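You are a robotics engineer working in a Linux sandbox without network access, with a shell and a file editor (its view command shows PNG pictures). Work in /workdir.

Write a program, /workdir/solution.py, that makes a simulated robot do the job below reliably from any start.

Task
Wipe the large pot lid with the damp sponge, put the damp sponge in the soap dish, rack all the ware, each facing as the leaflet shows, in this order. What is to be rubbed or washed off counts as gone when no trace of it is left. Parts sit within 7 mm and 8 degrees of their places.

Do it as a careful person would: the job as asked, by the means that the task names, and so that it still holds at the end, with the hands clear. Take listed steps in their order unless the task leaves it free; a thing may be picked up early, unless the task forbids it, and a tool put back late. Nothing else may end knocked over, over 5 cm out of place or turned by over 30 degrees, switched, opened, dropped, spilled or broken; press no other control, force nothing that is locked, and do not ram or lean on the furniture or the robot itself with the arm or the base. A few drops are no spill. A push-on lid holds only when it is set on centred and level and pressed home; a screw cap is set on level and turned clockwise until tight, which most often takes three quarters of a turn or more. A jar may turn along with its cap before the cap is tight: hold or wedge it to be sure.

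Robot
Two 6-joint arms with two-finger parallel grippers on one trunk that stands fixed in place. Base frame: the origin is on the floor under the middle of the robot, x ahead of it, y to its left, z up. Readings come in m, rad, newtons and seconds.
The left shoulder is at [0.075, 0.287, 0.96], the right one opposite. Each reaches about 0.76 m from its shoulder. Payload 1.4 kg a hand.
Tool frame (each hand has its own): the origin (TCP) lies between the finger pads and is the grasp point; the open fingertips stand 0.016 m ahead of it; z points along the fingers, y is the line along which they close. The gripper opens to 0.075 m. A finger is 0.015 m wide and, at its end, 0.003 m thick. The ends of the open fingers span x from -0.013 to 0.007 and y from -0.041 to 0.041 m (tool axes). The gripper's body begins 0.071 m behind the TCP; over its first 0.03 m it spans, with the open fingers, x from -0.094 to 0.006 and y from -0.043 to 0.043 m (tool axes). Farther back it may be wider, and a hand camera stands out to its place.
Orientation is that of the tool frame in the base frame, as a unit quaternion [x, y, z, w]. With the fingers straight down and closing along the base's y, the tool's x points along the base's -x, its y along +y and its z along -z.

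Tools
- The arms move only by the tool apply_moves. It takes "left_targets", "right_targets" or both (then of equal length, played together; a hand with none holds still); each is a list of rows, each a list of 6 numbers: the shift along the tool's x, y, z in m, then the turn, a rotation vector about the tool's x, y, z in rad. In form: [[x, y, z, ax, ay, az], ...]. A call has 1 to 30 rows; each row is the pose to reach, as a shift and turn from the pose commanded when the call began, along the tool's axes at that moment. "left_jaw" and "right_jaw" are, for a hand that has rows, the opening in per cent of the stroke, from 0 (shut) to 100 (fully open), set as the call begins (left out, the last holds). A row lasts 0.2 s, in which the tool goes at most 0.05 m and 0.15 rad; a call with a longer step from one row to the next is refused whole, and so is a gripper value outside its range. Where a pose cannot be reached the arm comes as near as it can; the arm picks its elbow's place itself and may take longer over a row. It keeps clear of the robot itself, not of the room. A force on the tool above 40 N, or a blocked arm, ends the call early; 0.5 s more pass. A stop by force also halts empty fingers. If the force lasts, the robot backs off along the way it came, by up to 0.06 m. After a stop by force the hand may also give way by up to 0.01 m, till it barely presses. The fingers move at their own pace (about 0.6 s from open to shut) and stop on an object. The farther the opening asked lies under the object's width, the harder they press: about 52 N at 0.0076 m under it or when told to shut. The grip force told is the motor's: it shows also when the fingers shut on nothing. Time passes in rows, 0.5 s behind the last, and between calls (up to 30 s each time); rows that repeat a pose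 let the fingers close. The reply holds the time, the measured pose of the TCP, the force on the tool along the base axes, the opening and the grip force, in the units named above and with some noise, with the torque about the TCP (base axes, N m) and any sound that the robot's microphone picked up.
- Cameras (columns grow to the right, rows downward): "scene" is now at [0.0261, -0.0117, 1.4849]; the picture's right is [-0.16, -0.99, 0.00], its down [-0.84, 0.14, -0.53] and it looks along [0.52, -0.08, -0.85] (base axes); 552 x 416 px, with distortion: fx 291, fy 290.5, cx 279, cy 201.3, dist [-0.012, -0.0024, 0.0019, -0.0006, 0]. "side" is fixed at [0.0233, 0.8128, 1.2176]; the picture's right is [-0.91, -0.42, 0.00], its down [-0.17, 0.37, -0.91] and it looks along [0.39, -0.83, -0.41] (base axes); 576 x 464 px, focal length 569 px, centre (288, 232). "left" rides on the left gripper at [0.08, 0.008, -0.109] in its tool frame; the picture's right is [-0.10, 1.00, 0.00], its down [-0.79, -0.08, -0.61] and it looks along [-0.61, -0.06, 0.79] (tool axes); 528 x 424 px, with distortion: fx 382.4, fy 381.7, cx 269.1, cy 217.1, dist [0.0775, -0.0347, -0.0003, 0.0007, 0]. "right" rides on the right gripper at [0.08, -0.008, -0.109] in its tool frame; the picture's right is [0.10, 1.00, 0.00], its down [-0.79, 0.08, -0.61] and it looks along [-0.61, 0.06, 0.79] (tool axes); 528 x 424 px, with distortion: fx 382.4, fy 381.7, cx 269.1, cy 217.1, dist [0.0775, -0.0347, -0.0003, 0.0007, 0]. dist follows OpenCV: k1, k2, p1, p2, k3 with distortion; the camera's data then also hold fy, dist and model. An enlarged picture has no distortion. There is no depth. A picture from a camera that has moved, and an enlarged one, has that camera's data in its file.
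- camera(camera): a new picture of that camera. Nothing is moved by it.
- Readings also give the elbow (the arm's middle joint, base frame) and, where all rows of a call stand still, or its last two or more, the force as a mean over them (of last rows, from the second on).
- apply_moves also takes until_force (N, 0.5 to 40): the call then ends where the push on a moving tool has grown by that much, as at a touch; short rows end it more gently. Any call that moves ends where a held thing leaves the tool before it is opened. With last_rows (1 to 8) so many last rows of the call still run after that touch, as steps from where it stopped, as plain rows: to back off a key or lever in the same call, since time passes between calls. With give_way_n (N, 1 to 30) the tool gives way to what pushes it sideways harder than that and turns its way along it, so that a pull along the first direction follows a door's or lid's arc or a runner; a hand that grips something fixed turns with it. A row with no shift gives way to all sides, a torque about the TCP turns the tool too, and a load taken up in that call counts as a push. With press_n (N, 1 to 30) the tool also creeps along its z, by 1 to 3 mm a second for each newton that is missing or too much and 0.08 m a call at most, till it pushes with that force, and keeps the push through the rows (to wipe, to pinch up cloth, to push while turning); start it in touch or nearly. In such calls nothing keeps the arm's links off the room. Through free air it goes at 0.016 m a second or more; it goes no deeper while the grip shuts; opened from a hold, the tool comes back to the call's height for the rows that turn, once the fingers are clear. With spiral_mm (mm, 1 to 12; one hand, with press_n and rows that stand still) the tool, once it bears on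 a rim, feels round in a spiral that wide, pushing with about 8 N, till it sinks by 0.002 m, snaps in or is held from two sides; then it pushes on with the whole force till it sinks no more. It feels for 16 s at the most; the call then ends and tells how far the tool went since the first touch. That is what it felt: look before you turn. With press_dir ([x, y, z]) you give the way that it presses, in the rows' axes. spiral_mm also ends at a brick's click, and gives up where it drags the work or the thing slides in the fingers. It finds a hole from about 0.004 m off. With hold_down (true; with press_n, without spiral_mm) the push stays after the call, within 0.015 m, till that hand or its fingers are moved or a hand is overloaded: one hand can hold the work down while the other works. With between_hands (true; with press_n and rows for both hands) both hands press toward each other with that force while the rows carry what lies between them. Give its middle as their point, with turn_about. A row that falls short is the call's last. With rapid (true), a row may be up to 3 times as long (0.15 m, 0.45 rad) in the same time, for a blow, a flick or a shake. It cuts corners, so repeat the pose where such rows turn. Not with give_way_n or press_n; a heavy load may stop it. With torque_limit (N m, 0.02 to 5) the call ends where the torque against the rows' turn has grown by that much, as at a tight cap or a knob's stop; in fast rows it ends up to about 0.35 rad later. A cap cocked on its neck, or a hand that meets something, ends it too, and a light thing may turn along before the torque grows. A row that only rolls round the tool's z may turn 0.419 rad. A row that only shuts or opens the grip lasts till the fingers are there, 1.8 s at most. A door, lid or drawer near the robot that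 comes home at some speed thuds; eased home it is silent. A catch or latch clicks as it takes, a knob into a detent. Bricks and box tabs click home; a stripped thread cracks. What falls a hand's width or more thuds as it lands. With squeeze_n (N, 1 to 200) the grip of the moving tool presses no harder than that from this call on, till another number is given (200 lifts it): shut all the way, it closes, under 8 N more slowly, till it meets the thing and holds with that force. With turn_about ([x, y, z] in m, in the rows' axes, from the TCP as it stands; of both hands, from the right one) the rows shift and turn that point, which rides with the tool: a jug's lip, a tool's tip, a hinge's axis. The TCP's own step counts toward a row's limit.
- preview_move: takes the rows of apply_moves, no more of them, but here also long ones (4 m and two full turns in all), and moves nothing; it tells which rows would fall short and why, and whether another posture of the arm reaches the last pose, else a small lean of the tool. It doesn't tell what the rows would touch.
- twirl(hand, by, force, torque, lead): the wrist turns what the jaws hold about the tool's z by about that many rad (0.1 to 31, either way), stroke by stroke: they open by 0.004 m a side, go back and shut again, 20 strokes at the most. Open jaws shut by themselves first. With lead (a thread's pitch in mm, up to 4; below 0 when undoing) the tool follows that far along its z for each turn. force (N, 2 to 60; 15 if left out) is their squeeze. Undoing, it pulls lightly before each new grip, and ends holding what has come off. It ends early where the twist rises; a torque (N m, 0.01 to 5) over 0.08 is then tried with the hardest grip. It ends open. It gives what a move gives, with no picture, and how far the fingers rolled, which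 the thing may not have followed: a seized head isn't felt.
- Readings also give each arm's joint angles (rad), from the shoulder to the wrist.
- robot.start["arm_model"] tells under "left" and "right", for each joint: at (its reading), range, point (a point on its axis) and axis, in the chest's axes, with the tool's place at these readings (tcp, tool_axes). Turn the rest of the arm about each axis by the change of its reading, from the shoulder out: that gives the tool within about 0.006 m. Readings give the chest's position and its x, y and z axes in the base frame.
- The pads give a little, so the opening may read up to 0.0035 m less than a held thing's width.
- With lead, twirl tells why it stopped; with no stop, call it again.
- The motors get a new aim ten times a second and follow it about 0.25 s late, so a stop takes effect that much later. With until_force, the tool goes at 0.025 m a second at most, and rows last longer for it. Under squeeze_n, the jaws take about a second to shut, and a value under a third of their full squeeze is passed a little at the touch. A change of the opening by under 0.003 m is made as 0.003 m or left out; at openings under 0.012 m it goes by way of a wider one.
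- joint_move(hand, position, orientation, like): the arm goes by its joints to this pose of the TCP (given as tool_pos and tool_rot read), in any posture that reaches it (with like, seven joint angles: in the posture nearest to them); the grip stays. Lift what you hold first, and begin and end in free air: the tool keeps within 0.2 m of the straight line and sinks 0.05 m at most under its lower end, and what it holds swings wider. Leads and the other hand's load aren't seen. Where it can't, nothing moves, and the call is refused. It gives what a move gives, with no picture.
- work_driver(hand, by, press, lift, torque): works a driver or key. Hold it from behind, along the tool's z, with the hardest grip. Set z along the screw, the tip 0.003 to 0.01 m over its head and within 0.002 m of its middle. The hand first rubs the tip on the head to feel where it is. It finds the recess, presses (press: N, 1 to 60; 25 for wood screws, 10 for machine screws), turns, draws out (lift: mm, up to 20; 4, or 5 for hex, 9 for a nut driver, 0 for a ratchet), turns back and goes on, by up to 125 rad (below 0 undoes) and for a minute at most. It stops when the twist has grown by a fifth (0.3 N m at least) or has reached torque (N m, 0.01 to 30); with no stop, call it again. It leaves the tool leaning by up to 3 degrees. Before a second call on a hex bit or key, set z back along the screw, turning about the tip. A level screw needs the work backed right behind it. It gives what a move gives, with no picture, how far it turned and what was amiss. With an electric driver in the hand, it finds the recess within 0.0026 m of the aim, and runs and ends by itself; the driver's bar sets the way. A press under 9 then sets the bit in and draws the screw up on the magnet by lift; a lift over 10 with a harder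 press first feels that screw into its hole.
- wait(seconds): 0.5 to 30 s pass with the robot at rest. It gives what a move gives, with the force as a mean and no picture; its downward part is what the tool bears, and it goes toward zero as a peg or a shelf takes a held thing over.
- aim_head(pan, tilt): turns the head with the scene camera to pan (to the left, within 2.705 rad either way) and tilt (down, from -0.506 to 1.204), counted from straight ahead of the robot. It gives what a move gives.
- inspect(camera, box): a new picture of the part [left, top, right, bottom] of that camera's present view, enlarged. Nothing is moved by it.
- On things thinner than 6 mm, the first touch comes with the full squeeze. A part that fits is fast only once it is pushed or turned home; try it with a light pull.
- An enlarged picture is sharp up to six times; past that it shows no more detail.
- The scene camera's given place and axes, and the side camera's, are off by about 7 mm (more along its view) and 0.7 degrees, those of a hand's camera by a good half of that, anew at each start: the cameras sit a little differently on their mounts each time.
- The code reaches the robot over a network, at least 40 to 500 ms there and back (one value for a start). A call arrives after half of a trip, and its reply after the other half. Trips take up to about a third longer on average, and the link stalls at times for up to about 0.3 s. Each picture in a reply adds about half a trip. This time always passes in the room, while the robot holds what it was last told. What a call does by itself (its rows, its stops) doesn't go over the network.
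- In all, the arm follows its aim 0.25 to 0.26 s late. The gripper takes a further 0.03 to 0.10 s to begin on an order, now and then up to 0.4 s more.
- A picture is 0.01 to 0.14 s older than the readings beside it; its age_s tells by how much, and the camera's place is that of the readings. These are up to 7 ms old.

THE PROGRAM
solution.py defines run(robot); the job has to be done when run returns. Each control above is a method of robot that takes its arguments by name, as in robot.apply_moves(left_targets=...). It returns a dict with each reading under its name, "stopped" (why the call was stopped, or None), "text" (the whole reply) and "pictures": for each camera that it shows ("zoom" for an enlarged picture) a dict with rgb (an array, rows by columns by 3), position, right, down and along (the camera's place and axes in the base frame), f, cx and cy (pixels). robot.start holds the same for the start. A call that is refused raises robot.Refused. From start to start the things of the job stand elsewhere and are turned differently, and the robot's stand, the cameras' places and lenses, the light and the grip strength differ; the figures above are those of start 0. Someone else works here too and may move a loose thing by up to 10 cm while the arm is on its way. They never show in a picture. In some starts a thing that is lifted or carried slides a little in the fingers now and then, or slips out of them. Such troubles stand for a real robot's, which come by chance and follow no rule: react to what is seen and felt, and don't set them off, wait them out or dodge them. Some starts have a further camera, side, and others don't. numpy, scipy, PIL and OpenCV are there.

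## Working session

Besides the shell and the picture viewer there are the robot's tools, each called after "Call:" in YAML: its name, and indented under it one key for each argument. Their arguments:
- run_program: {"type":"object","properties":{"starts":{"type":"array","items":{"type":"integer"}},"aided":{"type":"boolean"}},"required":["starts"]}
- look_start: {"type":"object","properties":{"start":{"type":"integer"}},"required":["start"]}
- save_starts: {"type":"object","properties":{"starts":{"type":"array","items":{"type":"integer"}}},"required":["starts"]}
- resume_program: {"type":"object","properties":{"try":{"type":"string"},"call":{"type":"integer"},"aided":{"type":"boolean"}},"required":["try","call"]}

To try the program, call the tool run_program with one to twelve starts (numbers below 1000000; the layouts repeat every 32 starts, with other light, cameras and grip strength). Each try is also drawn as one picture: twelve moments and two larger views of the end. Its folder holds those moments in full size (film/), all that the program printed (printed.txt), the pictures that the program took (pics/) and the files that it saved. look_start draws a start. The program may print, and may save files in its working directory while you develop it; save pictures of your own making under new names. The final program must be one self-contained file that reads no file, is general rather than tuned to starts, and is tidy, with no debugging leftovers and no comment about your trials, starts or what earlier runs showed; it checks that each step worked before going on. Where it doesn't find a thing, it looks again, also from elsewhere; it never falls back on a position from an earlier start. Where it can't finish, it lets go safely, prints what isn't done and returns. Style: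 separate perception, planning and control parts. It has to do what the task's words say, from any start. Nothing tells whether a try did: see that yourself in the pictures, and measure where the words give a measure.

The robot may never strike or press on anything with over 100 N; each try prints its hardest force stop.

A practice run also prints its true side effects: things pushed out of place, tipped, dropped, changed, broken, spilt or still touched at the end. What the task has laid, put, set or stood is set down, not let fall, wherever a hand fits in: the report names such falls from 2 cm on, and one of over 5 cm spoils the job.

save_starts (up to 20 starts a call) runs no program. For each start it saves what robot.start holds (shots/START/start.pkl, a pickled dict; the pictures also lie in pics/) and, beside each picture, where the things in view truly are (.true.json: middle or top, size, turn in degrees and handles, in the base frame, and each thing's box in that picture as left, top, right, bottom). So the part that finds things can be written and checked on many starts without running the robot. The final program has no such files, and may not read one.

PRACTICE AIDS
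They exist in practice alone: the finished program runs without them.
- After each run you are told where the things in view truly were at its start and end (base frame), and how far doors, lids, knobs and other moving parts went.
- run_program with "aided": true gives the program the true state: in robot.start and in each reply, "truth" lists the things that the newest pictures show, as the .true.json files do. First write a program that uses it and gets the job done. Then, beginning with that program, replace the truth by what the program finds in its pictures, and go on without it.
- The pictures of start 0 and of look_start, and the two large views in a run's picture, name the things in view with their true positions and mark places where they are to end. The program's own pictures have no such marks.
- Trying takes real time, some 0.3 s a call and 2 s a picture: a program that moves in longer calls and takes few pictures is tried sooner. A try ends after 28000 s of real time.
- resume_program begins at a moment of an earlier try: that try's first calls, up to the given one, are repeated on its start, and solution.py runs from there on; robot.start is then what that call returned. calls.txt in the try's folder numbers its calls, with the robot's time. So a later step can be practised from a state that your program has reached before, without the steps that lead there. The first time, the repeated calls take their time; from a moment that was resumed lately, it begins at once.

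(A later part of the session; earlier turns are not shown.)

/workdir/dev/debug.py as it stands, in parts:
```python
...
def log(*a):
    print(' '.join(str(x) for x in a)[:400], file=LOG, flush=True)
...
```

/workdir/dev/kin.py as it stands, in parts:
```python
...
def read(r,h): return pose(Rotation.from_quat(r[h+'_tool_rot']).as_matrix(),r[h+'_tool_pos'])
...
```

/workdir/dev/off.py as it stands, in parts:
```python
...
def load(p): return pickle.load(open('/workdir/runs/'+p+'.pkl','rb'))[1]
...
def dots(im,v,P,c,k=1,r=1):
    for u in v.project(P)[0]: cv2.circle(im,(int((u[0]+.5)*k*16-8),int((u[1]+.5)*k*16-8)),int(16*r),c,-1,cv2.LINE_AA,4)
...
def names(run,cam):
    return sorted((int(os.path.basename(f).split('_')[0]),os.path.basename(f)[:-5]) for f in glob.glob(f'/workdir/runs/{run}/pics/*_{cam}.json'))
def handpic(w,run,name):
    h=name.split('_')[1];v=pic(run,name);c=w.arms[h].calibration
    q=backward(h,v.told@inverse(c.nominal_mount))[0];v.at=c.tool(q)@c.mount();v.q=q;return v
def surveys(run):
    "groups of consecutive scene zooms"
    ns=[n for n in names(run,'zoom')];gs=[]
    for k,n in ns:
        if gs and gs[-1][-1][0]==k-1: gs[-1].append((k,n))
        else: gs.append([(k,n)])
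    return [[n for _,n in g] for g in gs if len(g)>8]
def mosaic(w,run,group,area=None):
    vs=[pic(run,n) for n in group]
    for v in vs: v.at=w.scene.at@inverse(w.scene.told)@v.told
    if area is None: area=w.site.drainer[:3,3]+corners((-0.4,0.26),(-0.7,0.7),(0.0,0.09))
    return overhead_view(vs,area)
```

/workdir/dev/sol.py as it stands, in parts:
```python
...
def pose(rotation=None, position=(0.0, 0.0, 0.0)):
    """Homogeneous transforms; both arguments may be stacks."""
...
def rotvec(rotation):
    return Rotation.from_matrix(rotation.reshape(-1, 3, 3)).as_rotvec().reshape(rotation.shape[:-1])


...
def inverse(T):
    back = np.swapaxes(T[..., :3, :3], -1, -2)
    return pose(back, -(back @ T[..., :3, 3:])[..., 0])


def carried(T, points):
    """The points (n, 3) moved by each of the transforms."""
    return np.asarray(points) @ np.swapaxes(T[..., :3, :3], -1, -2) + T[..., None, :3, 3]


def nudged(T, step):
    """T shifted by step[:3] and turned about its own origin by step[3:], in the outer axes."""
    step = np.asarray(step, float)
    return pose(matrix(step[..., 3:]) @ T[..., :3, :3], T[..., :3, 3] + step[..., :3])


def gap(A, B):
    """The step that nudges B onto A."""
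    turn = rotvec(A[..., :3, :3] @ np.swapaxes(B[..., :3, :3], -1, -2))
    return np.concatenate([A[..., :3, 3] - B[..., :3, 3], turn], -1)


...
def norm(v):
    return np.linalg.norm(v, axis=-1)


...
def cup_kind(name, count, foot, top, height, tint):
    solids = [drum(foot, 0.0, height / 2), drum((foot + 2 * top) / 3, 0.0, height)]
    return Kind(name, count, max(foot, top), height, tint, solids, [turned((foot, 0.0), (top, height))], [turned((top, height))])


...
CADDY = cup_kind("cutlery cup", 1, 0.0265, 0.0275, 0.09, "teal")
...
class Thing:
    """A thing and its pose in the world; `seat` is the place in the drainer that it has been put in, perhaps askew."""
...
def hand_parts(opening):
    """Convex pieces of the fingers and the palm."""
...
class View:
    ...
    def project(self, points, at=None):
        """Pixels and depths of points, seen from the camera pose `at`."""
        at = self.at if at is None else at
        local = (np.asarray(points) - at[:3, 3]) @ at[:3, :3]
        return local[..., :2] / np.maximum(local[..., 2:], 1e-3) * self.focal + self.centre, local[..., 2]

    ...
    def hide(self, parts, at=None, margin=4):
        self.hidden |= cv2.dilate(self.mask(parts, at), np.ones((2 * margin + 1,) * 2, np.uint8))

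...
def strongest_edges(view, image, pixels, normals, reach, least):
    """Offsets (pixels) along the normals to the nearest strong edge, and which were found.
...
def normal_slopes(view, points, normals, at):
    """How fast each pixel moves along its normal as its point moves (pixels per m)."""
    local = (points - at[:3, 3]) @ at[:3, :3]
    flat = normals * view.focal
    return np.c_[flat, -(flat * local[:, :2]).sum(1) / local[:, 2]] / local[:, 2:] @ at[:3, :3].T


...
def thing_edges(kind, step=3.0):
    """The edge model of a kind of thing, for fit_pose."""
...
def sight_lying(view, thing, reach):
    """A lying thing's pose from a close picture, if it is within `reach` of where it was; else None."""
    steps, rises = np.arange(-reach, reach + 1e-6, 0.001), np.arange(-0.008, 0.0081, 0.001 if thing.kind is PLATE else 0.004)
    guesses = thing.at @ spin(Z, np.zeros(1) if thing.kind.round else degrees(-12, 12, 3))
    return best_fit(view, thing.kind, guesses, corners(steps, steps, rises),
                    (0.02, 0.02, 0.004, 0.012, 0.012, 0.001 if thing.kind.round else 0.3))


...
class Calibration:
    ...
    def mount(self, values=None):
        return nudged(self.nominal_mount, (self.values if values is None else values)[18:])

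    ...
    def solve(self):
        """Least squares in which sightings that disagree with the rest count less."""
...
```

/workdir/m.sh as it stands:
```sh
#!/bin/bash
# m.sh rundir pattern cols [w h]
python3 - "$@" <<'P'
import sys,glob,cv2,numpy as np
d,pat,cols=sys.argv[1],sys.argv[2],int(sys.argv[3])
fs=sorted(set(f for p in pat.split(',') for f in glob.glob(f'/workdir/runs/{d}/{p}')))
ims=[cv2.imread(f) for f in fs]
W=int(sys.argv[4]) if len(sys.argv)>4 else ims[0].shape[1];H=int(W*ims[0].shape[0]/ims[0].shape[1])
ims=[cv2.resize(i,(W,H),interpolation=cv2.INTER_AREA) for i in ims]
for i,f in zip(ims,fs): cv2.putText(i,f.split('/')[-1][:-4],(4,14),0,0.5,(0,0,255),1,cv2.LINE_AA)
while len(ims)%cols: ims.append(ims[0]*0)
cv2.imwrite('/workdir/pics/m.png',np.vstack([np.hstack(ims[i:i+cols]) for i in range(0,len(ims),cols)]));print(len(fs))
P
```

View /workdir/pics/m.png

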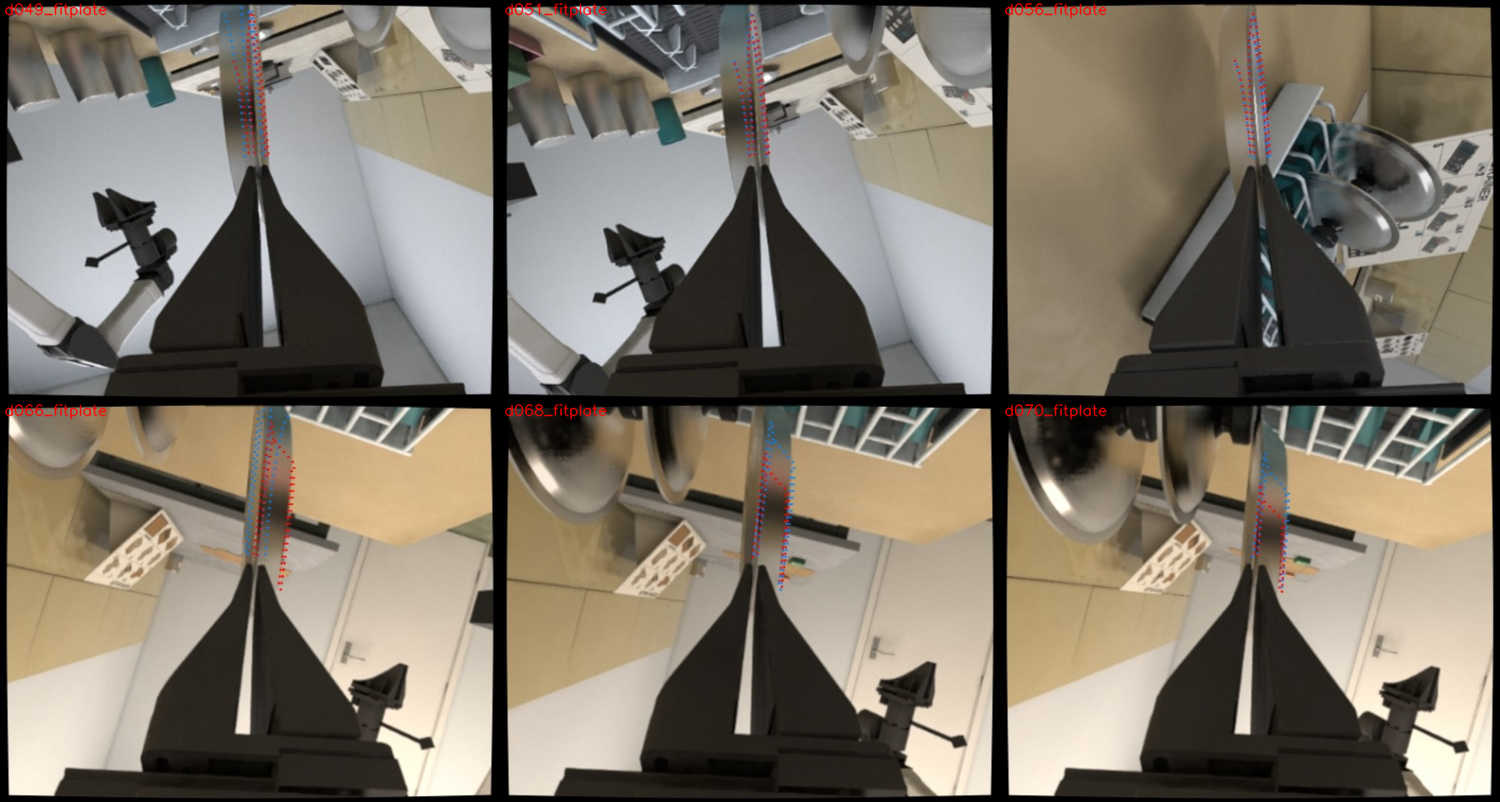

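```bash
cd /workdir && for s in 0 1 2 3 4 5 6 7 8 9 10 11; do echo "== $s $(grep -o 't [0-9]* c[0-9]* w[0-9]* p[0-9]*' runs/034_start$s/log.txt | tail -1)"; grep -B3 "TROUBLE" runs/034_start$s/log.txt | grep -v "^--\|plate\|^   at\|SAVED" | sed 's/ w[0-9]* p[0-9]*//; s/  */ /g; s/miss \[[^]]*\]//; s/<lambda>>//; s/the commanded pose.*//' | cut -c1-135 | grep -v "call.*None\|sighted" | head -9; done
```

```text
== 0 t 1040 c720 w2377 p56
 lifted sponge open 31.7 F [ 0.4 0.1 -1.1]  [] t 197 c113
 fit large lid 0.87 [-2.1 0.3 -0.3 -8.3 7.3 0. ] d008
 fit large lid 0.09 [ 5.8 -5.3 0.8 0.9 5. -0. ] d009
TROUBLE the large lid is not where it was t 208 c121 wipe_lid>take_up>grasp>look_closely
 call 551 apply_moves t 807.6 stopped in row 7 (left hand): the force on the tool changed by as much as was asked; 
 call 552 apply_moves t 809.3 stopped in row 4 (left hand): the force on the tool changed by as much as was asked; 
TROUBLE the right arm was stopped on its way t 1017 c705 free_hands>park>go>travel
 call 713 apply_moves t 1032.2 stopped in row 17 (right hand): the arm was blocked; 
TROUBLE the right arm was stopped on its way t 1032 c713 free_hands>park>go>travel
== 1 t 1696 c1258 w3102 p117
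 call 641 apply_moves t 925.1 stopped in row 11 (right hand): the force on the tool changed by as much as was asked; 
TROUBLE the right arm was stopped on its way t 1053 c743 rack_one>carry>put>go>travel
 in cutlery cup open 56.3 F [-0.7 -1.1 1. ]  ['0.6'] t 1561 c1166
 in cutlery cup open 56.3 F [ 2.2 1.3 -1.7]  ['1.5'] t 1563 c1167
 in cutlery cup open 56.0 F [-5.5 -2.5 5.8]  ['24.5'] t 1566 c1168
TROUBLE the cutlery cup does not go into its place t 1568 c1172 rack_one>carry>put
== 2 t 1722 c1266 w3186 p98
 call 626 apply_moves t 924.5 stopped in row 3 (left hand): the force on the tool changed by as much as was asked; 
MOVE right bowl [ 383.6 -418.4 -0. ] to [ 532. -104.5 16.3] merit 2.23 lean 40 t 1485 c1064
 fit bowl 0.68 [-0.6 0.4 7.6 7.4 -7.7 -0. ] d122
 fit bowl 0.13 [-20.4 -13. -1.9 -1. 0.3 0. ] d123
TROUBLE the bowl is not where it was t 1501 c1072 rack_one>carry>take>grasp>look_closely
 shut cutlery cup open 57.0 F [-0.2 -0.2 0. ]  [] t 1622 c1186
 lifted cutlery cup open 57.0 F [ 0.1 -0.2 -1.4]  [] t 1626 c1189
 call 1190 apply_moves t 1630.6 stopped in row 15 (right hand): the held thing left the tool; 
TROUBLE the right arm was stopped on its way t 1631 c1190 rack_one>carry>put>go>travel
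== 3 t 851 c479 w3458 p21
== 4 t 1183 c750 w2545 p65
== 5 t 1587 c1065 w3055 p111
 in cutlery cup open 55.9 F [-1.3 -1.1 1.4]  ['2.8'] t 1512 c1002
 in cutlery cup open 55.9 F [ 7.5 -0.8 0.2]  ['17.1'] t 1514 c1003
TROUBLE there is no way to the place of the cutlery cup t 1516 c1007 rack_one>carry>put>way_to
== 6 t 1456 c901 w2988 p74
 call 574 apply_moves t 963.1 stopped in row 7 (right hand): the force on the tool changed by as much as was asked; 
 call 575 apply_moves t 965.3 stopped in row 7 (right hand): the force on the tool changed by as much as was asked; 
== 7 t 1367 c996 w2853 p142
 shut large lid open 29.3 F [-0.2 0.7 0.1]  [] t 502 c313
 lifted large lid open 29.0 F [ 0. 0.9 -3.1]  [] t 506 c316
 call 317 apply_moves t 508.5 stopped in row 5 (left hand): the held thing left the tool; 
TROUBLE the left arm was stopped on its way t 508 c317 rack_one>carry>put>go>travel
MOVE left large lid [382.6 302.8 -0. ] to [717.6 111.2 104. ] merit 2.96 lean 39 t 518 c340
 fit large lid 0.81 [-0.6 0.8 1. -4. -4.8 -0. ] d030
 fit large lid -0.00 [ 7.1 -6.3 6.5 -1.1 -2.5 -0. ] d031
TROUBLE the large lid is not where it was t 532 c345 rack_one>carry>take>grasp>look_closely
 shut small lid open 29.0 F [ 0.1 -1.2 0. ]  [] t 1092 c764
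== 8 t 1635 c1138 w3155 p90
 call 456 apply_moves t 733.3 stopped in row 5 (left hand): the force on the tool changed by as much as was asked; 
 call 457 apply_moves t 734.8 stopped in row 2 (left hand): the force on the tool changed by as much as was asked; 
== 9 t 1470 c1058 w2555 p136
MOVE left small lid [708.7 281.3 0. ] to [556.2 292. 0. ] merit 1.86 lean 58 t 487 c284
 fit small lid 0.95 [ 9.4 0.5 -2.7 0.7 -2.4 -0. ] d024
 fit small lid 0.34 [ 2.1 1. 4.8 -3.4 8.1 0. ] d025
TROUBLE the small lid is not where it was t 510 c291 rack_one>carry>take>grasp>look_closely
MOVE left small lid [708.7 281.3 0. ] to [556.2 292. 0. ] merit 1.88 lean 58 t 522 c313
 fit small lid 0.64 [ 9. 1.5 -2.1 5. 6.3 0. ] d028
 fit small lid 0.34 [ 5.1 1.9 4.3 -2.9 6.4 0. ] d029
TROUBLE the small lid is not where it was t 542 c318 rack_one>carry>take>grasp>look_closely
== 10 t 1397 c984 w2931 p167
 shut cutlery cup open 56.6 F [-1.1 0.3 0.9]  [] t 1297 c861
 lifted cutlery cup open 56.3 F [ 0.3 0.8 -1.5]  [] t 1300 c864
 call 865 apply_moves t 1304.1 stopped in row 12 (right hand): the held thing left the tool; 
TROUBLE the right arm was stopped on its way t 1304 c865 rack_one>carry>put>go>travel
MOVE right cutlery cup [ 684.3 -459.5 0. ] to [ 694.7 -194.7 15.3] merit 2.61 lean 50 t 1316 c888
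 fit cutlery cup 0.19 [14.4 15.4 -7.3 -9.2 -3.7 0. ] d093
TROUBLE the cutlery cup is not where it was t 1326 c890 rack_one>carry>take>grasp>look_closely
MOVE right cutlery cup [ 684.8 -459.2 -0. ] to [ 694.7 -194.7 15.3] merit 2.61 lean 50 t 1336 c912
 fit cutlery cup 0.17 [ -9.5 -20.8 7.2 2.8 -1.8 0. ] d096
== 11 t 1931 c1056 w3526 p162
MOVE left large lid [416.5 359.9 -0. ] to [374.6 309.2 0. ] merit 3.00 lean 35 t 147 c51
 fit large lid 0.88 [ 2. -0.2 0.1 17.2 -5.9 -0. ] d002
 fit large lid 0.03 [ 5.9 -2.8 7.5 -5.1 -2.4 -0. ] d003
TROUBLE the large lid is not where it was t 161 c58 wipe_lid>carry>take>grasp>look_closely
 call 726 apply_moves t 1399.9 stopped in row 6 (right hand): the force on the tool changed by as much as was asked; 
 in cutlery cup open 57.0 F [-2.9 -0.5 0. ]  ['0.2'] t 1622 c856
 in cutlery cup open 57.0 F [ 1.1 0.9 -1.1]  ['1.7'] t 1624 c857
 in cutlery cup open 57.0 F [-3.4 -1.9 5.8]  ['22.0'] t 1626 c858
TROUBLE there is no way to the place of the cutlery cup t 1631 c862 rack_one>carry>put>way_to
```

```bash
cd /workdir && sed 's/ w\([0-9]*\) p[0-9]*/ w\1/; s/  */ /g' runs/034_start3/log.txt | grep "WIPE\|MOVE\|clean\|rubbed\|shut\|survey" | cut -c1-140 | head -34; grep -A3 "MOVE.*plate" runs/034_start9/log.txt | cut -c1-120 | sed -n 6,18p; mkdir -p runs/tmp; rm -f runs/tmp/*; cp runs/034_start9/d02[45]_* runs/tmp/; for f in $(ls runs/034_start9/d*fitplate* | sed -n 6,7p); do cp $f runs/tmp/; done; cp runs/034_start3/d*clean* runs/tmp/ ; cp runs/034_start3/pics/$(ls runs/034_start3/pics | grep "left.png" | tail -1) runs/tmp/z3.png;  ./m.sh tmp '*' 3 480
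```

```text
survey seated 14 d001 t 7 c15 w25
WIPE right 2.62 [374.2 332.2 0. ] -105 lean 30 t 136 c51 w113
MOVE left large lid [425. 415.6 0. ] to [374.2 332.2 0. ] merit 3.00 lean 35 t 136 c51 w114
 shut large lid open 29.1 F [0.1 0.9 1.3] miss [ 1.1 -0.3 -1. 2.2 -8.6 2.9] [] t 154 c62 w126
survey seated 14 d005 t 176 c85 w159
MOVE left sponge [466.3 614.2 0. ] to [361. 270.1 7.7] merit 2.06 lean 10 t 176 c85 w159
 shut sponge open 33.6 F [-0.6 -0.3 3. ] miss [-0.4 -0.7 1.6 -4.5 5.8 1. ] [] t 205 c100 w190
 shut sponge open 34.2 F [ 0.8 0.7 -0.6] miss [ 2.4 3.3 4.3 17.2 -5.8 -8. ] [] t 256 c127 w311
 shut large lid open 29.4 F [-0.4 0. 1.1] miss [-0.2 -0.4 -1. -4.8 -2.4 6.1] [] t 280 c141 w399
 shut large lid open 29.1 F [0.7 1.4 0.6] miss [-0. -0.5 -0.5 3.3 -0.8 -0.7] [] t 294 c150 w463
 shut large lid open 29.1 F [1.1 1.3 1.6] miss [ 0. 0.2 0. 2.5 2.7 -3.5] [] t 311 c161 w539
 shut large lid open 29.6 F [-0.6 -0.3 0.2] miss [ 0.6 -0.5 1.2 -3.1 1.2 2.5] [] t 330 c174 w614
 rubbed sponge open 34.4 F [-0.1 -0.1 3.8] miss [ 1.4 6.6 9.3 33.8 -5.8 -5.8] [] t 349 c183 w737
 shut large lid open 29.4 F [-1.3 -0.1 -0.2] miss [ 0.2 -0.7 0.8 -1.3 0.4 4.6] [] t 370 c198 w839
 rubbed sponge open 34.4 F [-1.9 -2.2 3.5] miss [ 1.1 6.5 9.2 39. -0.1 -16.3] [] t 388 c207 w968
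 shut large lid open 29.1 F [-3.1 0. 4.2] miss [-0.2 -1.6 1.7 -8.3 2.7 7.7] [] t 412 c226 w1109
 rubbed sponge open 34.4 F [-1.8 -3.4 3.8] miss [ 0.8 7.2 9.5 36.1 -0.2 -19.9] [] t 427 c232 w1219
 clean? 23 [-0.3 0.5 1.1] d018 t 430 c235 w1238
 rubbed sponge open 34.6 F [-1.6 -3.5 3.8] miss [ 1.3 7.4 10.8 42.4 -5.3 -21.2] [] t 445 c241 w1349
 shut large lid open 29.6 F [0.3 0. 0.2] miss [-2.2 -1.5 -0.4 -7.8 2. -0.5] [] t 463 c253 w1437
 rubbed sponge open 34.6 F [-2.4 -2.6 3.9] miss [ 2.8 7.9 11.1 41. -9.2 -13.4] [] t 481 c262 w1563
 shut large lid open 29.4 F [1.4 2.2 2.1] miss [ 0.1 -1. -0.5 -3.9 2.5 -7.3] [] t 498 c274 w1644
 rubbed sponge open 34.6 F [-1.2 -2.1 4.1] miss [ 3.5 8. 11.3 41.9 -10.6 -18.3] [] t 512 c280 w1750
 shut large lid open 29.1 F [-0.3 -0.2 -0.4] miss [-0.6 -0.3 0.7 -4.6 -3.5 -0.4] [] t 532 c294 w1842
 rubbed sponge open 34.4 F [-2.7 -3. 4.3] miss [ 2.5 7.2 10.6 41.5 -11.1 -12. ] [] t 547 c300 w1936
 clean? 13 [-1. -0.6 -0.4] d022 t 550 c303 w1956
 clean? 12 [-1.4 -0.6 -0.1] d023 t 550 c304 w1960
 shut large lid open 29.4 F [ 1. 1.3 -0.4] miss [-1.2 -0.6 -0. -1.2 -2.9 -5.2] [] t 564 c313 w2017
 shut large lid open 29.8 F [-0.2 -0.4 1.4] miss [ 0.3 0.1 1.1 1.8 -10.1 -3.5] [] t 581 c324 w2091
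 rubbed sponge open 34.6 F [-1.4 -2.8 4.9] miss [ 2.8 8.1 11.5 45.7 -5.6 -21.8] [] t 598 c331 w2213
 shut large lid open 29.6 F [ 1.3 0.3 -0.1] miss [ 0.8 0.4 0.6 7.3 -6.7 1.7] [] t 615 c344 w2306
 rubbed sponge open 34.6 F [-2. -2.7 3.8] miss [ 1.2 8.3 9.5 46.1 1.5 -15.5] [] t 630 c350 w2412
 shut large lid open 29.3 F [2. 1.7 0.9] miss [-0.5 1. -0.4 1. 0.4 1.8] [] t 647 c362 w2490
 rubbed sponge open 34.4 F [-2.9 -2.4 4.9] miss [ -0. 9.2 10.3 45.9 4.1 -14.2] [] t 661 c368 w2592
MOVE right plate [ 574.6 -616.6    0. ] to [499.1  53.5  88.7] merit 2.04 lean 63 t 753 c480 w1770 p53
   fit plate 0.71 [ 0.2 -2.   2.1 -6.2 -8.3 -0. ] d048
   fit plate 0.01 [0. 0. 0. 0. 0. 0.] d049
TROUBLE the plate is not where it was t 772 c486 w1779 p53 <lambda>>rack_one>carry>take>grasp>look_closely
--
MOVE right plate [ 574.6 -616.7    0. ] to [499.1  53.5  88.7] merit 2.06 lean 63 t 783 c508 w1801 p57
   fit plate 0.70 [-0.2 -1.9  0.7 -6.2 -6.4 -0. ] d052
   fit plate 0.01 [ 0.  0.  0.  0. -0.  0.] d053
TROUBLE the plate is not where it was t 804 c516 w1811 p57 <lambda>>rack_one>carry>take>grasp>look_closely
--
MOVE right plate [ 574.6 -616.7    0. ] to [499.1  53.5  88.7] merit 2.05 lean 63 t 815 c538 w1835 p61
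   fit plate 0.73 [-1.5 -0.7  1.4 -5.9 -5.5  0. ] d056
   fit plate -0.02 [ 0.  0.  0.  0. -0. -0.] d057
8
```

View /workdir/pics/m.png

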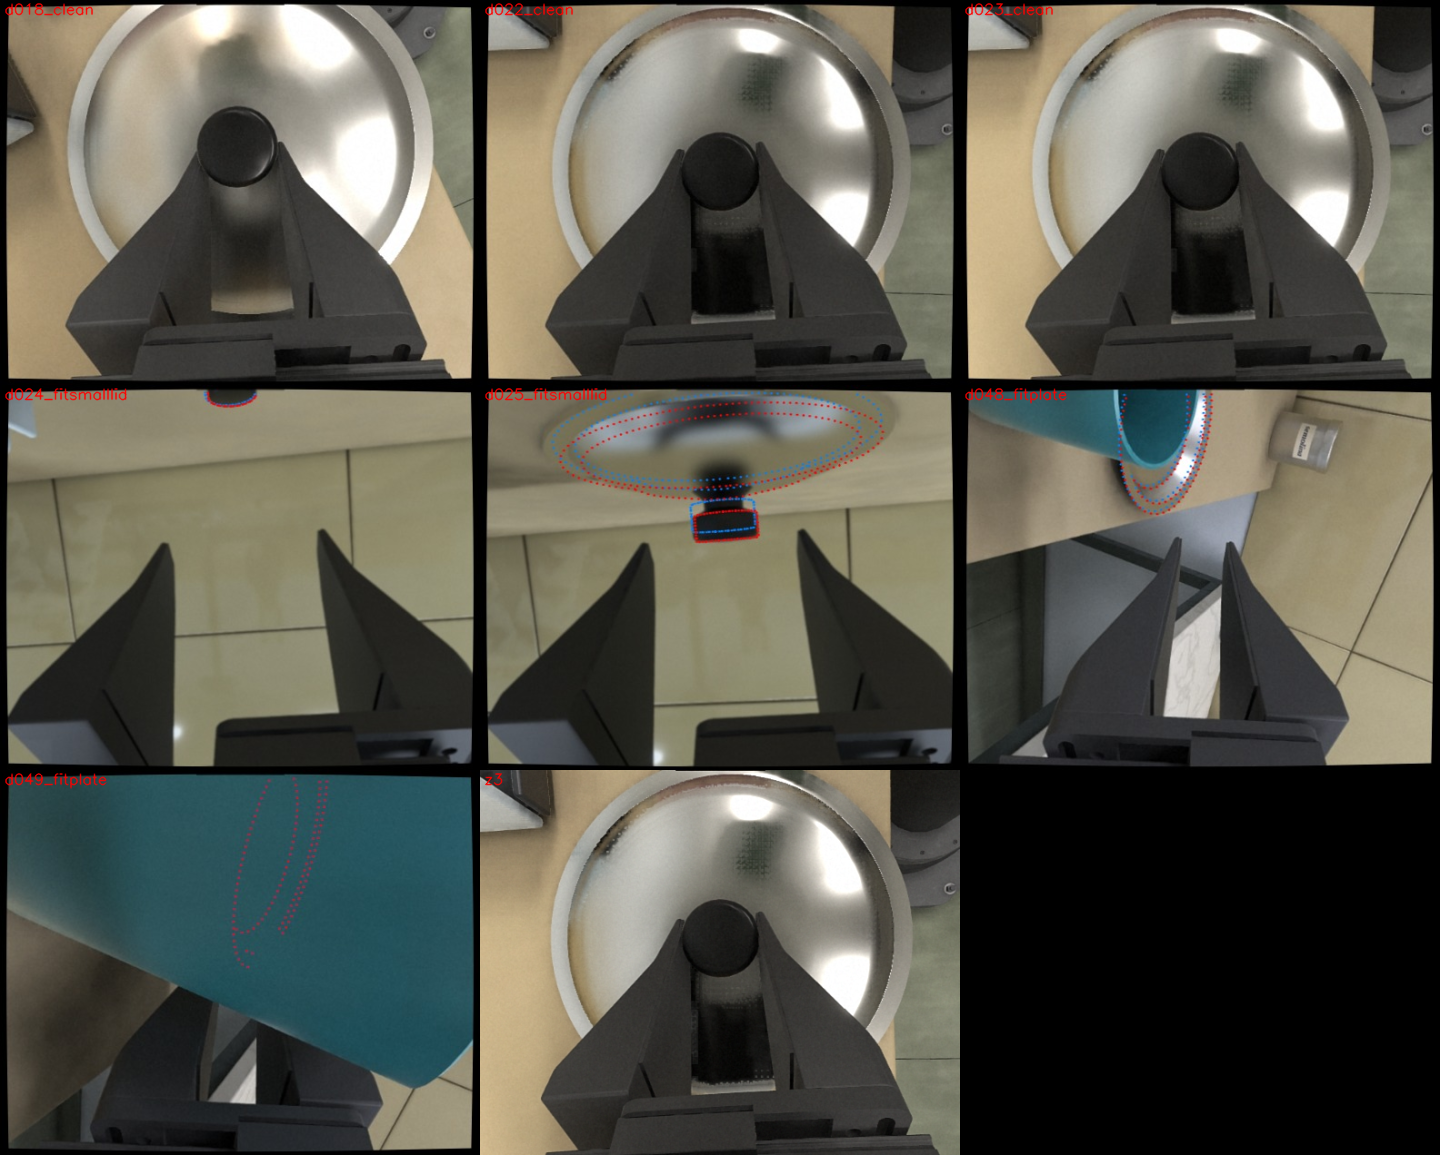

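```bash
cd /workdir && rm -f runs/tmp/*; for s in 2 10 7; do n=$(grep -n "held thing left" runs/034_start$s/log.txt | head -1 | cut -d: -f1); d=$(tail -n +$n runs/034_start$s/log.txt | grep -m1 "^survey" | grep -o "d[0-9][0-9][0-9]"); k=$((10#${d#d}-1)); cp runs/034_start$s/$(printf "d%03d" $k)_* runs/tmp/s${s}_a.jpg; done; ls runs/034_start1/*_in.jpg | tail -3 | while read f; do cp $f runs/tmp/t1_$(basename $f); done; ./m.sh tmp '*' 1 1200; grep -A40 "MOVE right cutlery" runs/034_start1/log.txt | grep "fit cut\|  in \|sighted\|hover\|shut\|lifted" | sed 's/ t [0-9]* c.*//; s/  */ /g' | cut -c1-130; for s in 4 5 7 8 9 11; do echo $s; grep "fit cutl\|  in cutl" runs/034_start$s/log.txt | tail -n +3 | awk '/fit/{gsub(/\[|\]/," ");printf "\n fit %s x%s z%s swing%s |",$4,$5,$7,$9} /  in /{match($0,/\[.[0-9.]+.\] t/); printf " %s",substr($0,RSTART+2,RLENGTH-6)}' | grep "| [0-9]" | head -4; done
```

```text
6
 fit cutlery cup 0.84 [-8.2 -1.6 2.9 -7.1 12.3 -0. ] d139
 fit cutlery cup 0.88 [ 2.5 0. -1.2 -5.5 -4.7 0. ] d140
 shut cutlery cup open 56.6 F [-0.1 -0.7 0.8] miss [ 0. 0.8 -0.5 -1.5 -1.4 -1.2] []
 lifted cutlery cup open 56.3 F [ 0.9 -0.2 -0.7] miss [-0.3 2.3 -0.5 4.1 7.2 1. ] []
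 hover cutlery cup open 56.3 F [-3. -1.5 -0.9] miss [-4.3 4.3 -6.1 -9.1 9.7 9.3] []
 fit cutlery cup 0.93 [-0.9 -0.4 1.8 5.7 -7.6 -2.4] d141
 sighted
 in cutlery cup open 56.3 F [-1.6 -0.2 0.4] miss [ 0.9 1. 2. 3.1 -3. 1.9] ['2.4']
 in cutlery cup open 56.3 F [ 2.8 1.2 -0.4] miss [ 0.9 -1.1 0.2 4.1 -0.9 3.1] ['1.4']
 in cutlery cup open 56.3 F [-4.5 -1. 5. ] miss [ 9. 1. 21.8 18.2 -83.5 -9.1] ['23.6']
 hover cutlery cup open 56.3 F [2.9 0.9 0.1] miss [ 0.9 -0.8 0.1 2.3 -2.4 -3.3] []
 fit cutlery cup 0.91 [ 6. 0.5 -12.9 -5. 174.7 2.9] d143
 sighted
 in cutlery cup open 56.3 F [-2.8 -0.4 0.2] miss [-0.9 -0.1 1.1 -0.3 -1. -0.9] ['1.4']
 in cutlery cup open 56.3 F [ 1.7 0.7 -1. ] miss [ 0.3 1.5 0. 0.6 -3.2 8.1] ['1.5']
 in cutlery cup open 56.3 F [-3.5 -1.5 5.6] miss [ 6.2 1. 17.7 19.8 -67.2 -5.5] ['18.8']
 hover cutlery cup open 56.3 F [ 2.6 1.7 -1.1] miss [ 0.7 1.2 -0.9 3.6 1.1 0.7] []
 fit cutlery cup 0.76 [ 0.5 0.3 -1. -5.1 13.1 3.9] d145
 sighted
 in cutlery cup open 56.3 F [-0.7 -1.1 1. ] miss [-0.3 -0.5 0. -3.8 5.1 -1.9] ['0.6']
 in cutlery cup open 56.3 F [ 2.2 1.3 -1.7] miss [ 0.1 1.4 -0.2 -0.4 1.1 6.8] ['1.5']
 in cutlery cup open 56.0 F [-5.5 -2.5 5.8] miss [ 9. 2.4 22.7 19.5 -75.7 -6.2] ['24.5']
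 hover cutlery cup open 55.7 F [ 0.3 -0.4 0.5] miss [-0.4 1.5 0.1 -1.4 0.7 3.5] []
 fit cutlery cup 0.81 [ 4.4 0.4 -19.6 -3.6 245.5 4.9] d148
 in cutlery cup open 55.7 F [2.8 0.9 0. ] miss [ 3.1 0.2 6.8 4.6 -36.5 0.2] ['18.8']
 shut bowl open 60.8 F [-0.1 0.1 0. ] miss [ 0.2 0.1 1. 2.7 3.7 -0.4] []
4
 fit 0.87 x-1.6 z4.1 swing-15.3 | 1.9 1.9 2.9
5
 fit 0.87 x-3.2 z1.6 swing-16.5 | 1.7 1.0 22.2
 fit 0.87 x14.7 z-23.3 swing324.4 | 2.8 17.1
 fit 0.88 x-0.1 z0.1 swing1.3 | 0.9
 fit 0.94 x1.9 z1.6 swing11.2 | 2.0 1.6 3.3
7
 fit 0.88 x-8.8 z2.1 swing-73.6 | 6.9 4.1 13.8
 fit 0.89 x12. z-7.5 swing171.9 | 1.5 1.4 6.6
8
 fit 0.85 x0.7 z1.3 swing-5. | 3.5 1.1 35.1
 fit 0.87 x5.2 z-4.8 swing236.8 | 1.9 1.3 29.6
 fit 0.93 x15.4 z-21.5 swing185.8 | 1.0 2.8 1.3
9
 fit 0.91 x-7.2 z4.8 swing-28.1 | 4.6 5.5 3.4
11
 fit 0.84 x-1. z0.4 swing0.3 | 2.1 2.0 23.6
 fit 0.93 x12.3 z-19.9 swing287.8 | 0.2 1.7 22.0
 fit 0.92 x4.1 z-12.2 swing161.3 | 2.0
 fit 0.90 x-2.2 z0.4 swing-6.2 | 3.9 2.9 28.7
```

View /workdir/pics/m.png

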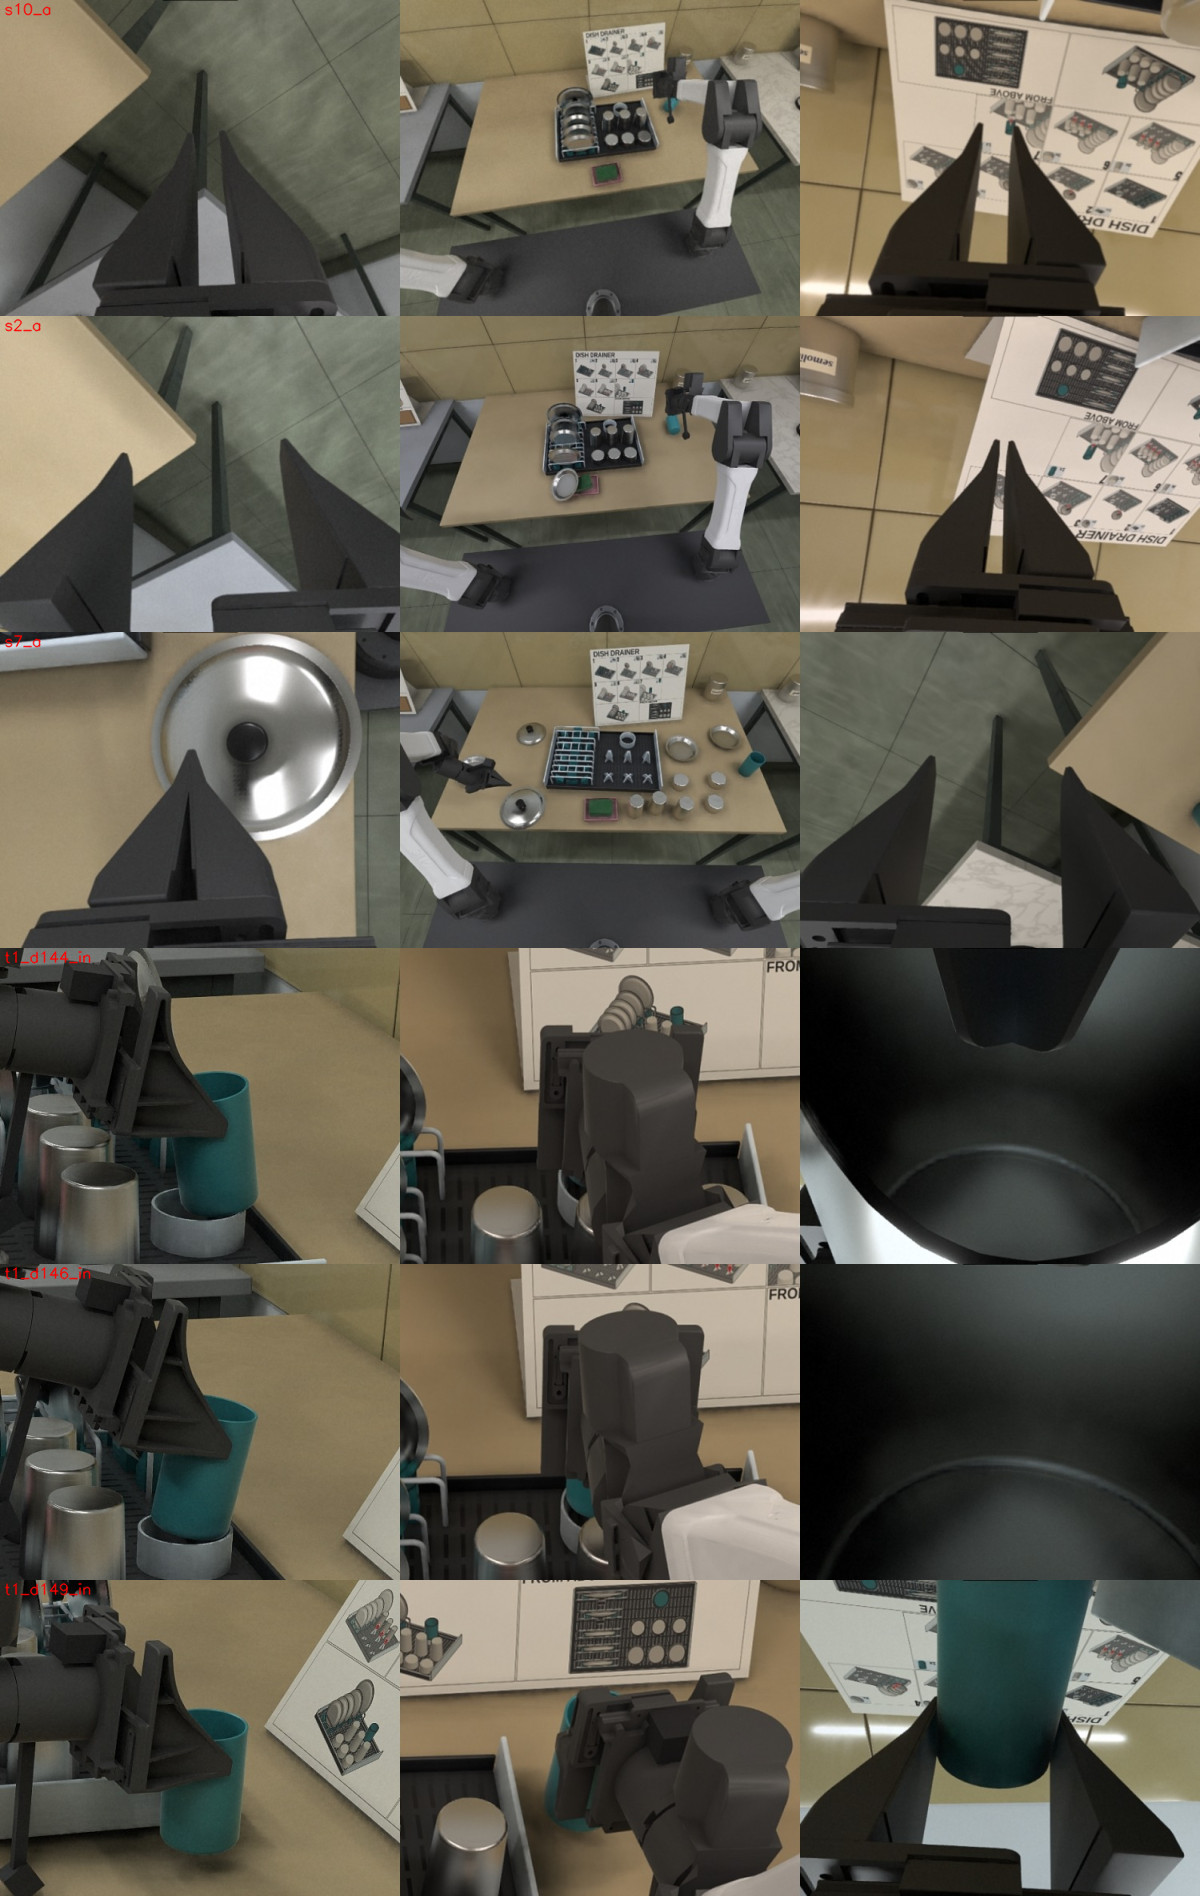

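```bash
cd /workdir/dev && cat > t3.py <<'E'
from off import *
import re
kind=K[sys.argv[1]];P=np.array([float(x) for x in sys.argv[2:5]])/1000
tracks=[]
for s in (4,7,8,10,11,5,1,2):
    R=f'034_start{s}';log=open(f'../runs/{R}/log.txt').read()
    for m in list(re.finditer(r'MOVE (\w+) '+kind.name+r' \[([^\]]*)\].*? c(\d+) ',log))[:1 if kind is CADDY else 2]:
        h,n=m.group(1),int(m.group(3))
        if not os.path.exists(f'../runs/{R}/c{n}.pkl'): continue
        w=load(f'{R}/c{n}');at=pose(None,np.array(m.group(2).split(),float)/1000)
        vs=[]
        for k,nm in [x for x in names(R,h) if x[0]>n][:2]:
            v=handpic(w,R,nm);v.hide(hand_parts(0.075),w.arms[h].calibration.mount(),4);vs.append(v)
        tracks.append([vs,at,False])
        g=[g for g in surveys(R) if int(g[-1].split('_')[0])<=n][-1]
        tracks.append([[mosaic(w,R,g)],at,True])
def mk(P): return cup_kind('c',1,*P,kind.tint)
for t in tracks:
    if not t[2]:
        a=sight_lying(t[0][0],Thing(mk(P),t[1]),0.012);t[1]=t[1] if a is None else a
for reach in (5,4,3,3,2,2,1.5):
    n=3+6*len(tracks);H=np.eye(n)*1e3;g=np.zeros(n);tot=[]
    for k,(vs,at,scene) in enumerate(tracks):
        for v in vs:
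            cam=inverse(at)@v.at;im,p,nm=thing_edges(mk(P))(v,cam)
            if len(p)<20: continue
            px=v.project(p,cam)[0];off,ok=strongest_edges(v,im,px,nm,reach,4.0);p,nm,off=p[ok],nm[ok],off[ok]
            sl=normal_slopes(v,p,nm,cam);rad=p*[1,1,0]/norm(p[:,:2])[:,None];t=p[:,2]/P[2];dr=(sl*rad).sum(1)
            J=np.c_[dr*(1-t),dr*t,sl[:,2]*t,sl@at[:3,:3].T,np.cross(p,sl)@at[:3,:3].T];wt=1/(1+(off/(0.3*reach))**2)
            ix=np.r_[0:3,3+6*k:9+6*k];H[np.ix_(ix,ix)]+=J.T@(J*wt[:,None]);g[ix]+=J.T@(off*wt);tot+=list(off)
        sp=np.array([1,1,1e-5,1e-4,1e-4,1e-4] if scene else [1,1,1,.01,.01,1e-4]);ix=np.arange(3+6*k,9+6*k);H[ix,ix]+=sp**-2;g[ix[2:]]-=(np.r_[at[2,3],rotvec(at[:3,:3])]*sp[2:]**-2)
    s=np.linalg.solve(H,g);P=P+s[:3]
    for k,t in enumerate(tracks): t[1]=nudged(t[1],s[3+6*k:9+6*k])
print(kind,P*1000,len(tot),np.median(np.abs(tot)))
print(np.array([gap(a[1],b[1])[:3]*1000 for a,b in zip(tracks[::2],tracks[1::2])]).T)
ims=[]
for vs,at,_ in tracks[:6:2]:
    v=vs[0];im=cv2.resize(v.rgb[:,:,::-1],None,fx=2,fy=2,interpolation=cv2.INTER_CUBIC);cam=inverse(at)@v.at;dots(im,v,carried(at,thing_edges(mk(P),6.0)(v,cam)[1]),(0,0,255),2)
    c=(v.project(at[:3,3]+P[2]/2*Z)[0]*2).astype(int).clip(200,[2*v.width-200,2*v.height-200]);ims.append(im[c[1]-200:c[1]+200,c[0]-200:c[0]+200])
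cv2.imwrite('../runs/tmp/k_'+kind.name[:4]+'.png',np.hstack(ims))
E
rm -f ../runs/tmp/*; (python3 t3.py tumbler 28.5 25 84 > a.txt 2>&1 & python3 t3.py bowl 31.5 29 34 > b.txt 2>&1; wait); cat a.txt b.txt; python3 t3.py "cutlery cup" 27 28.3 90; cd ..; ./m.sh tmp '*' 1
```

```text
Traceback (most recent call last):
  File "/workdir/dev/t3.py", line 15, in <module>
    g=[g for g in surveys(R) if int(g[-1].split('_')[0])<=n][-1]
      ~~~~~~~~~~~~~~~~~~~~~~~~~~~~~~~~~~~~~~~~~~~~~~~~~~~~~~^^^^
IndexError: list index out of range
Traceback (most recent call last):
  File "/workdir/dev/t3.py", line 15, in <module>
    g=[g for g in surveys(R) if int(g[-1].split('_')[0])<=n][-1]
      ~~~~~~~~~~~~~~~~~~~~~~~~~~~~~~~~~~~~~~~~~~~~~~~~~~~~~~^^^^
IndexError: list index out of rangeTraceback (most recent call last):
  File "/workdir/dev/t3.py", line 15, in <module>
    g=[g for g in surveys(R) if int(g[-1].split('_')[0])<=n][-1]
      ~~~~~~~~~~~~~~~~~~~~~~~~~~~~~~~~~~~~~~~~~~~~~~~~~~~~~~^^^^
IndexError: list index out of range
Traceback (most recent call last):
  File "<stdin>", line 5, in <module>
IndexError: list index out of range
```

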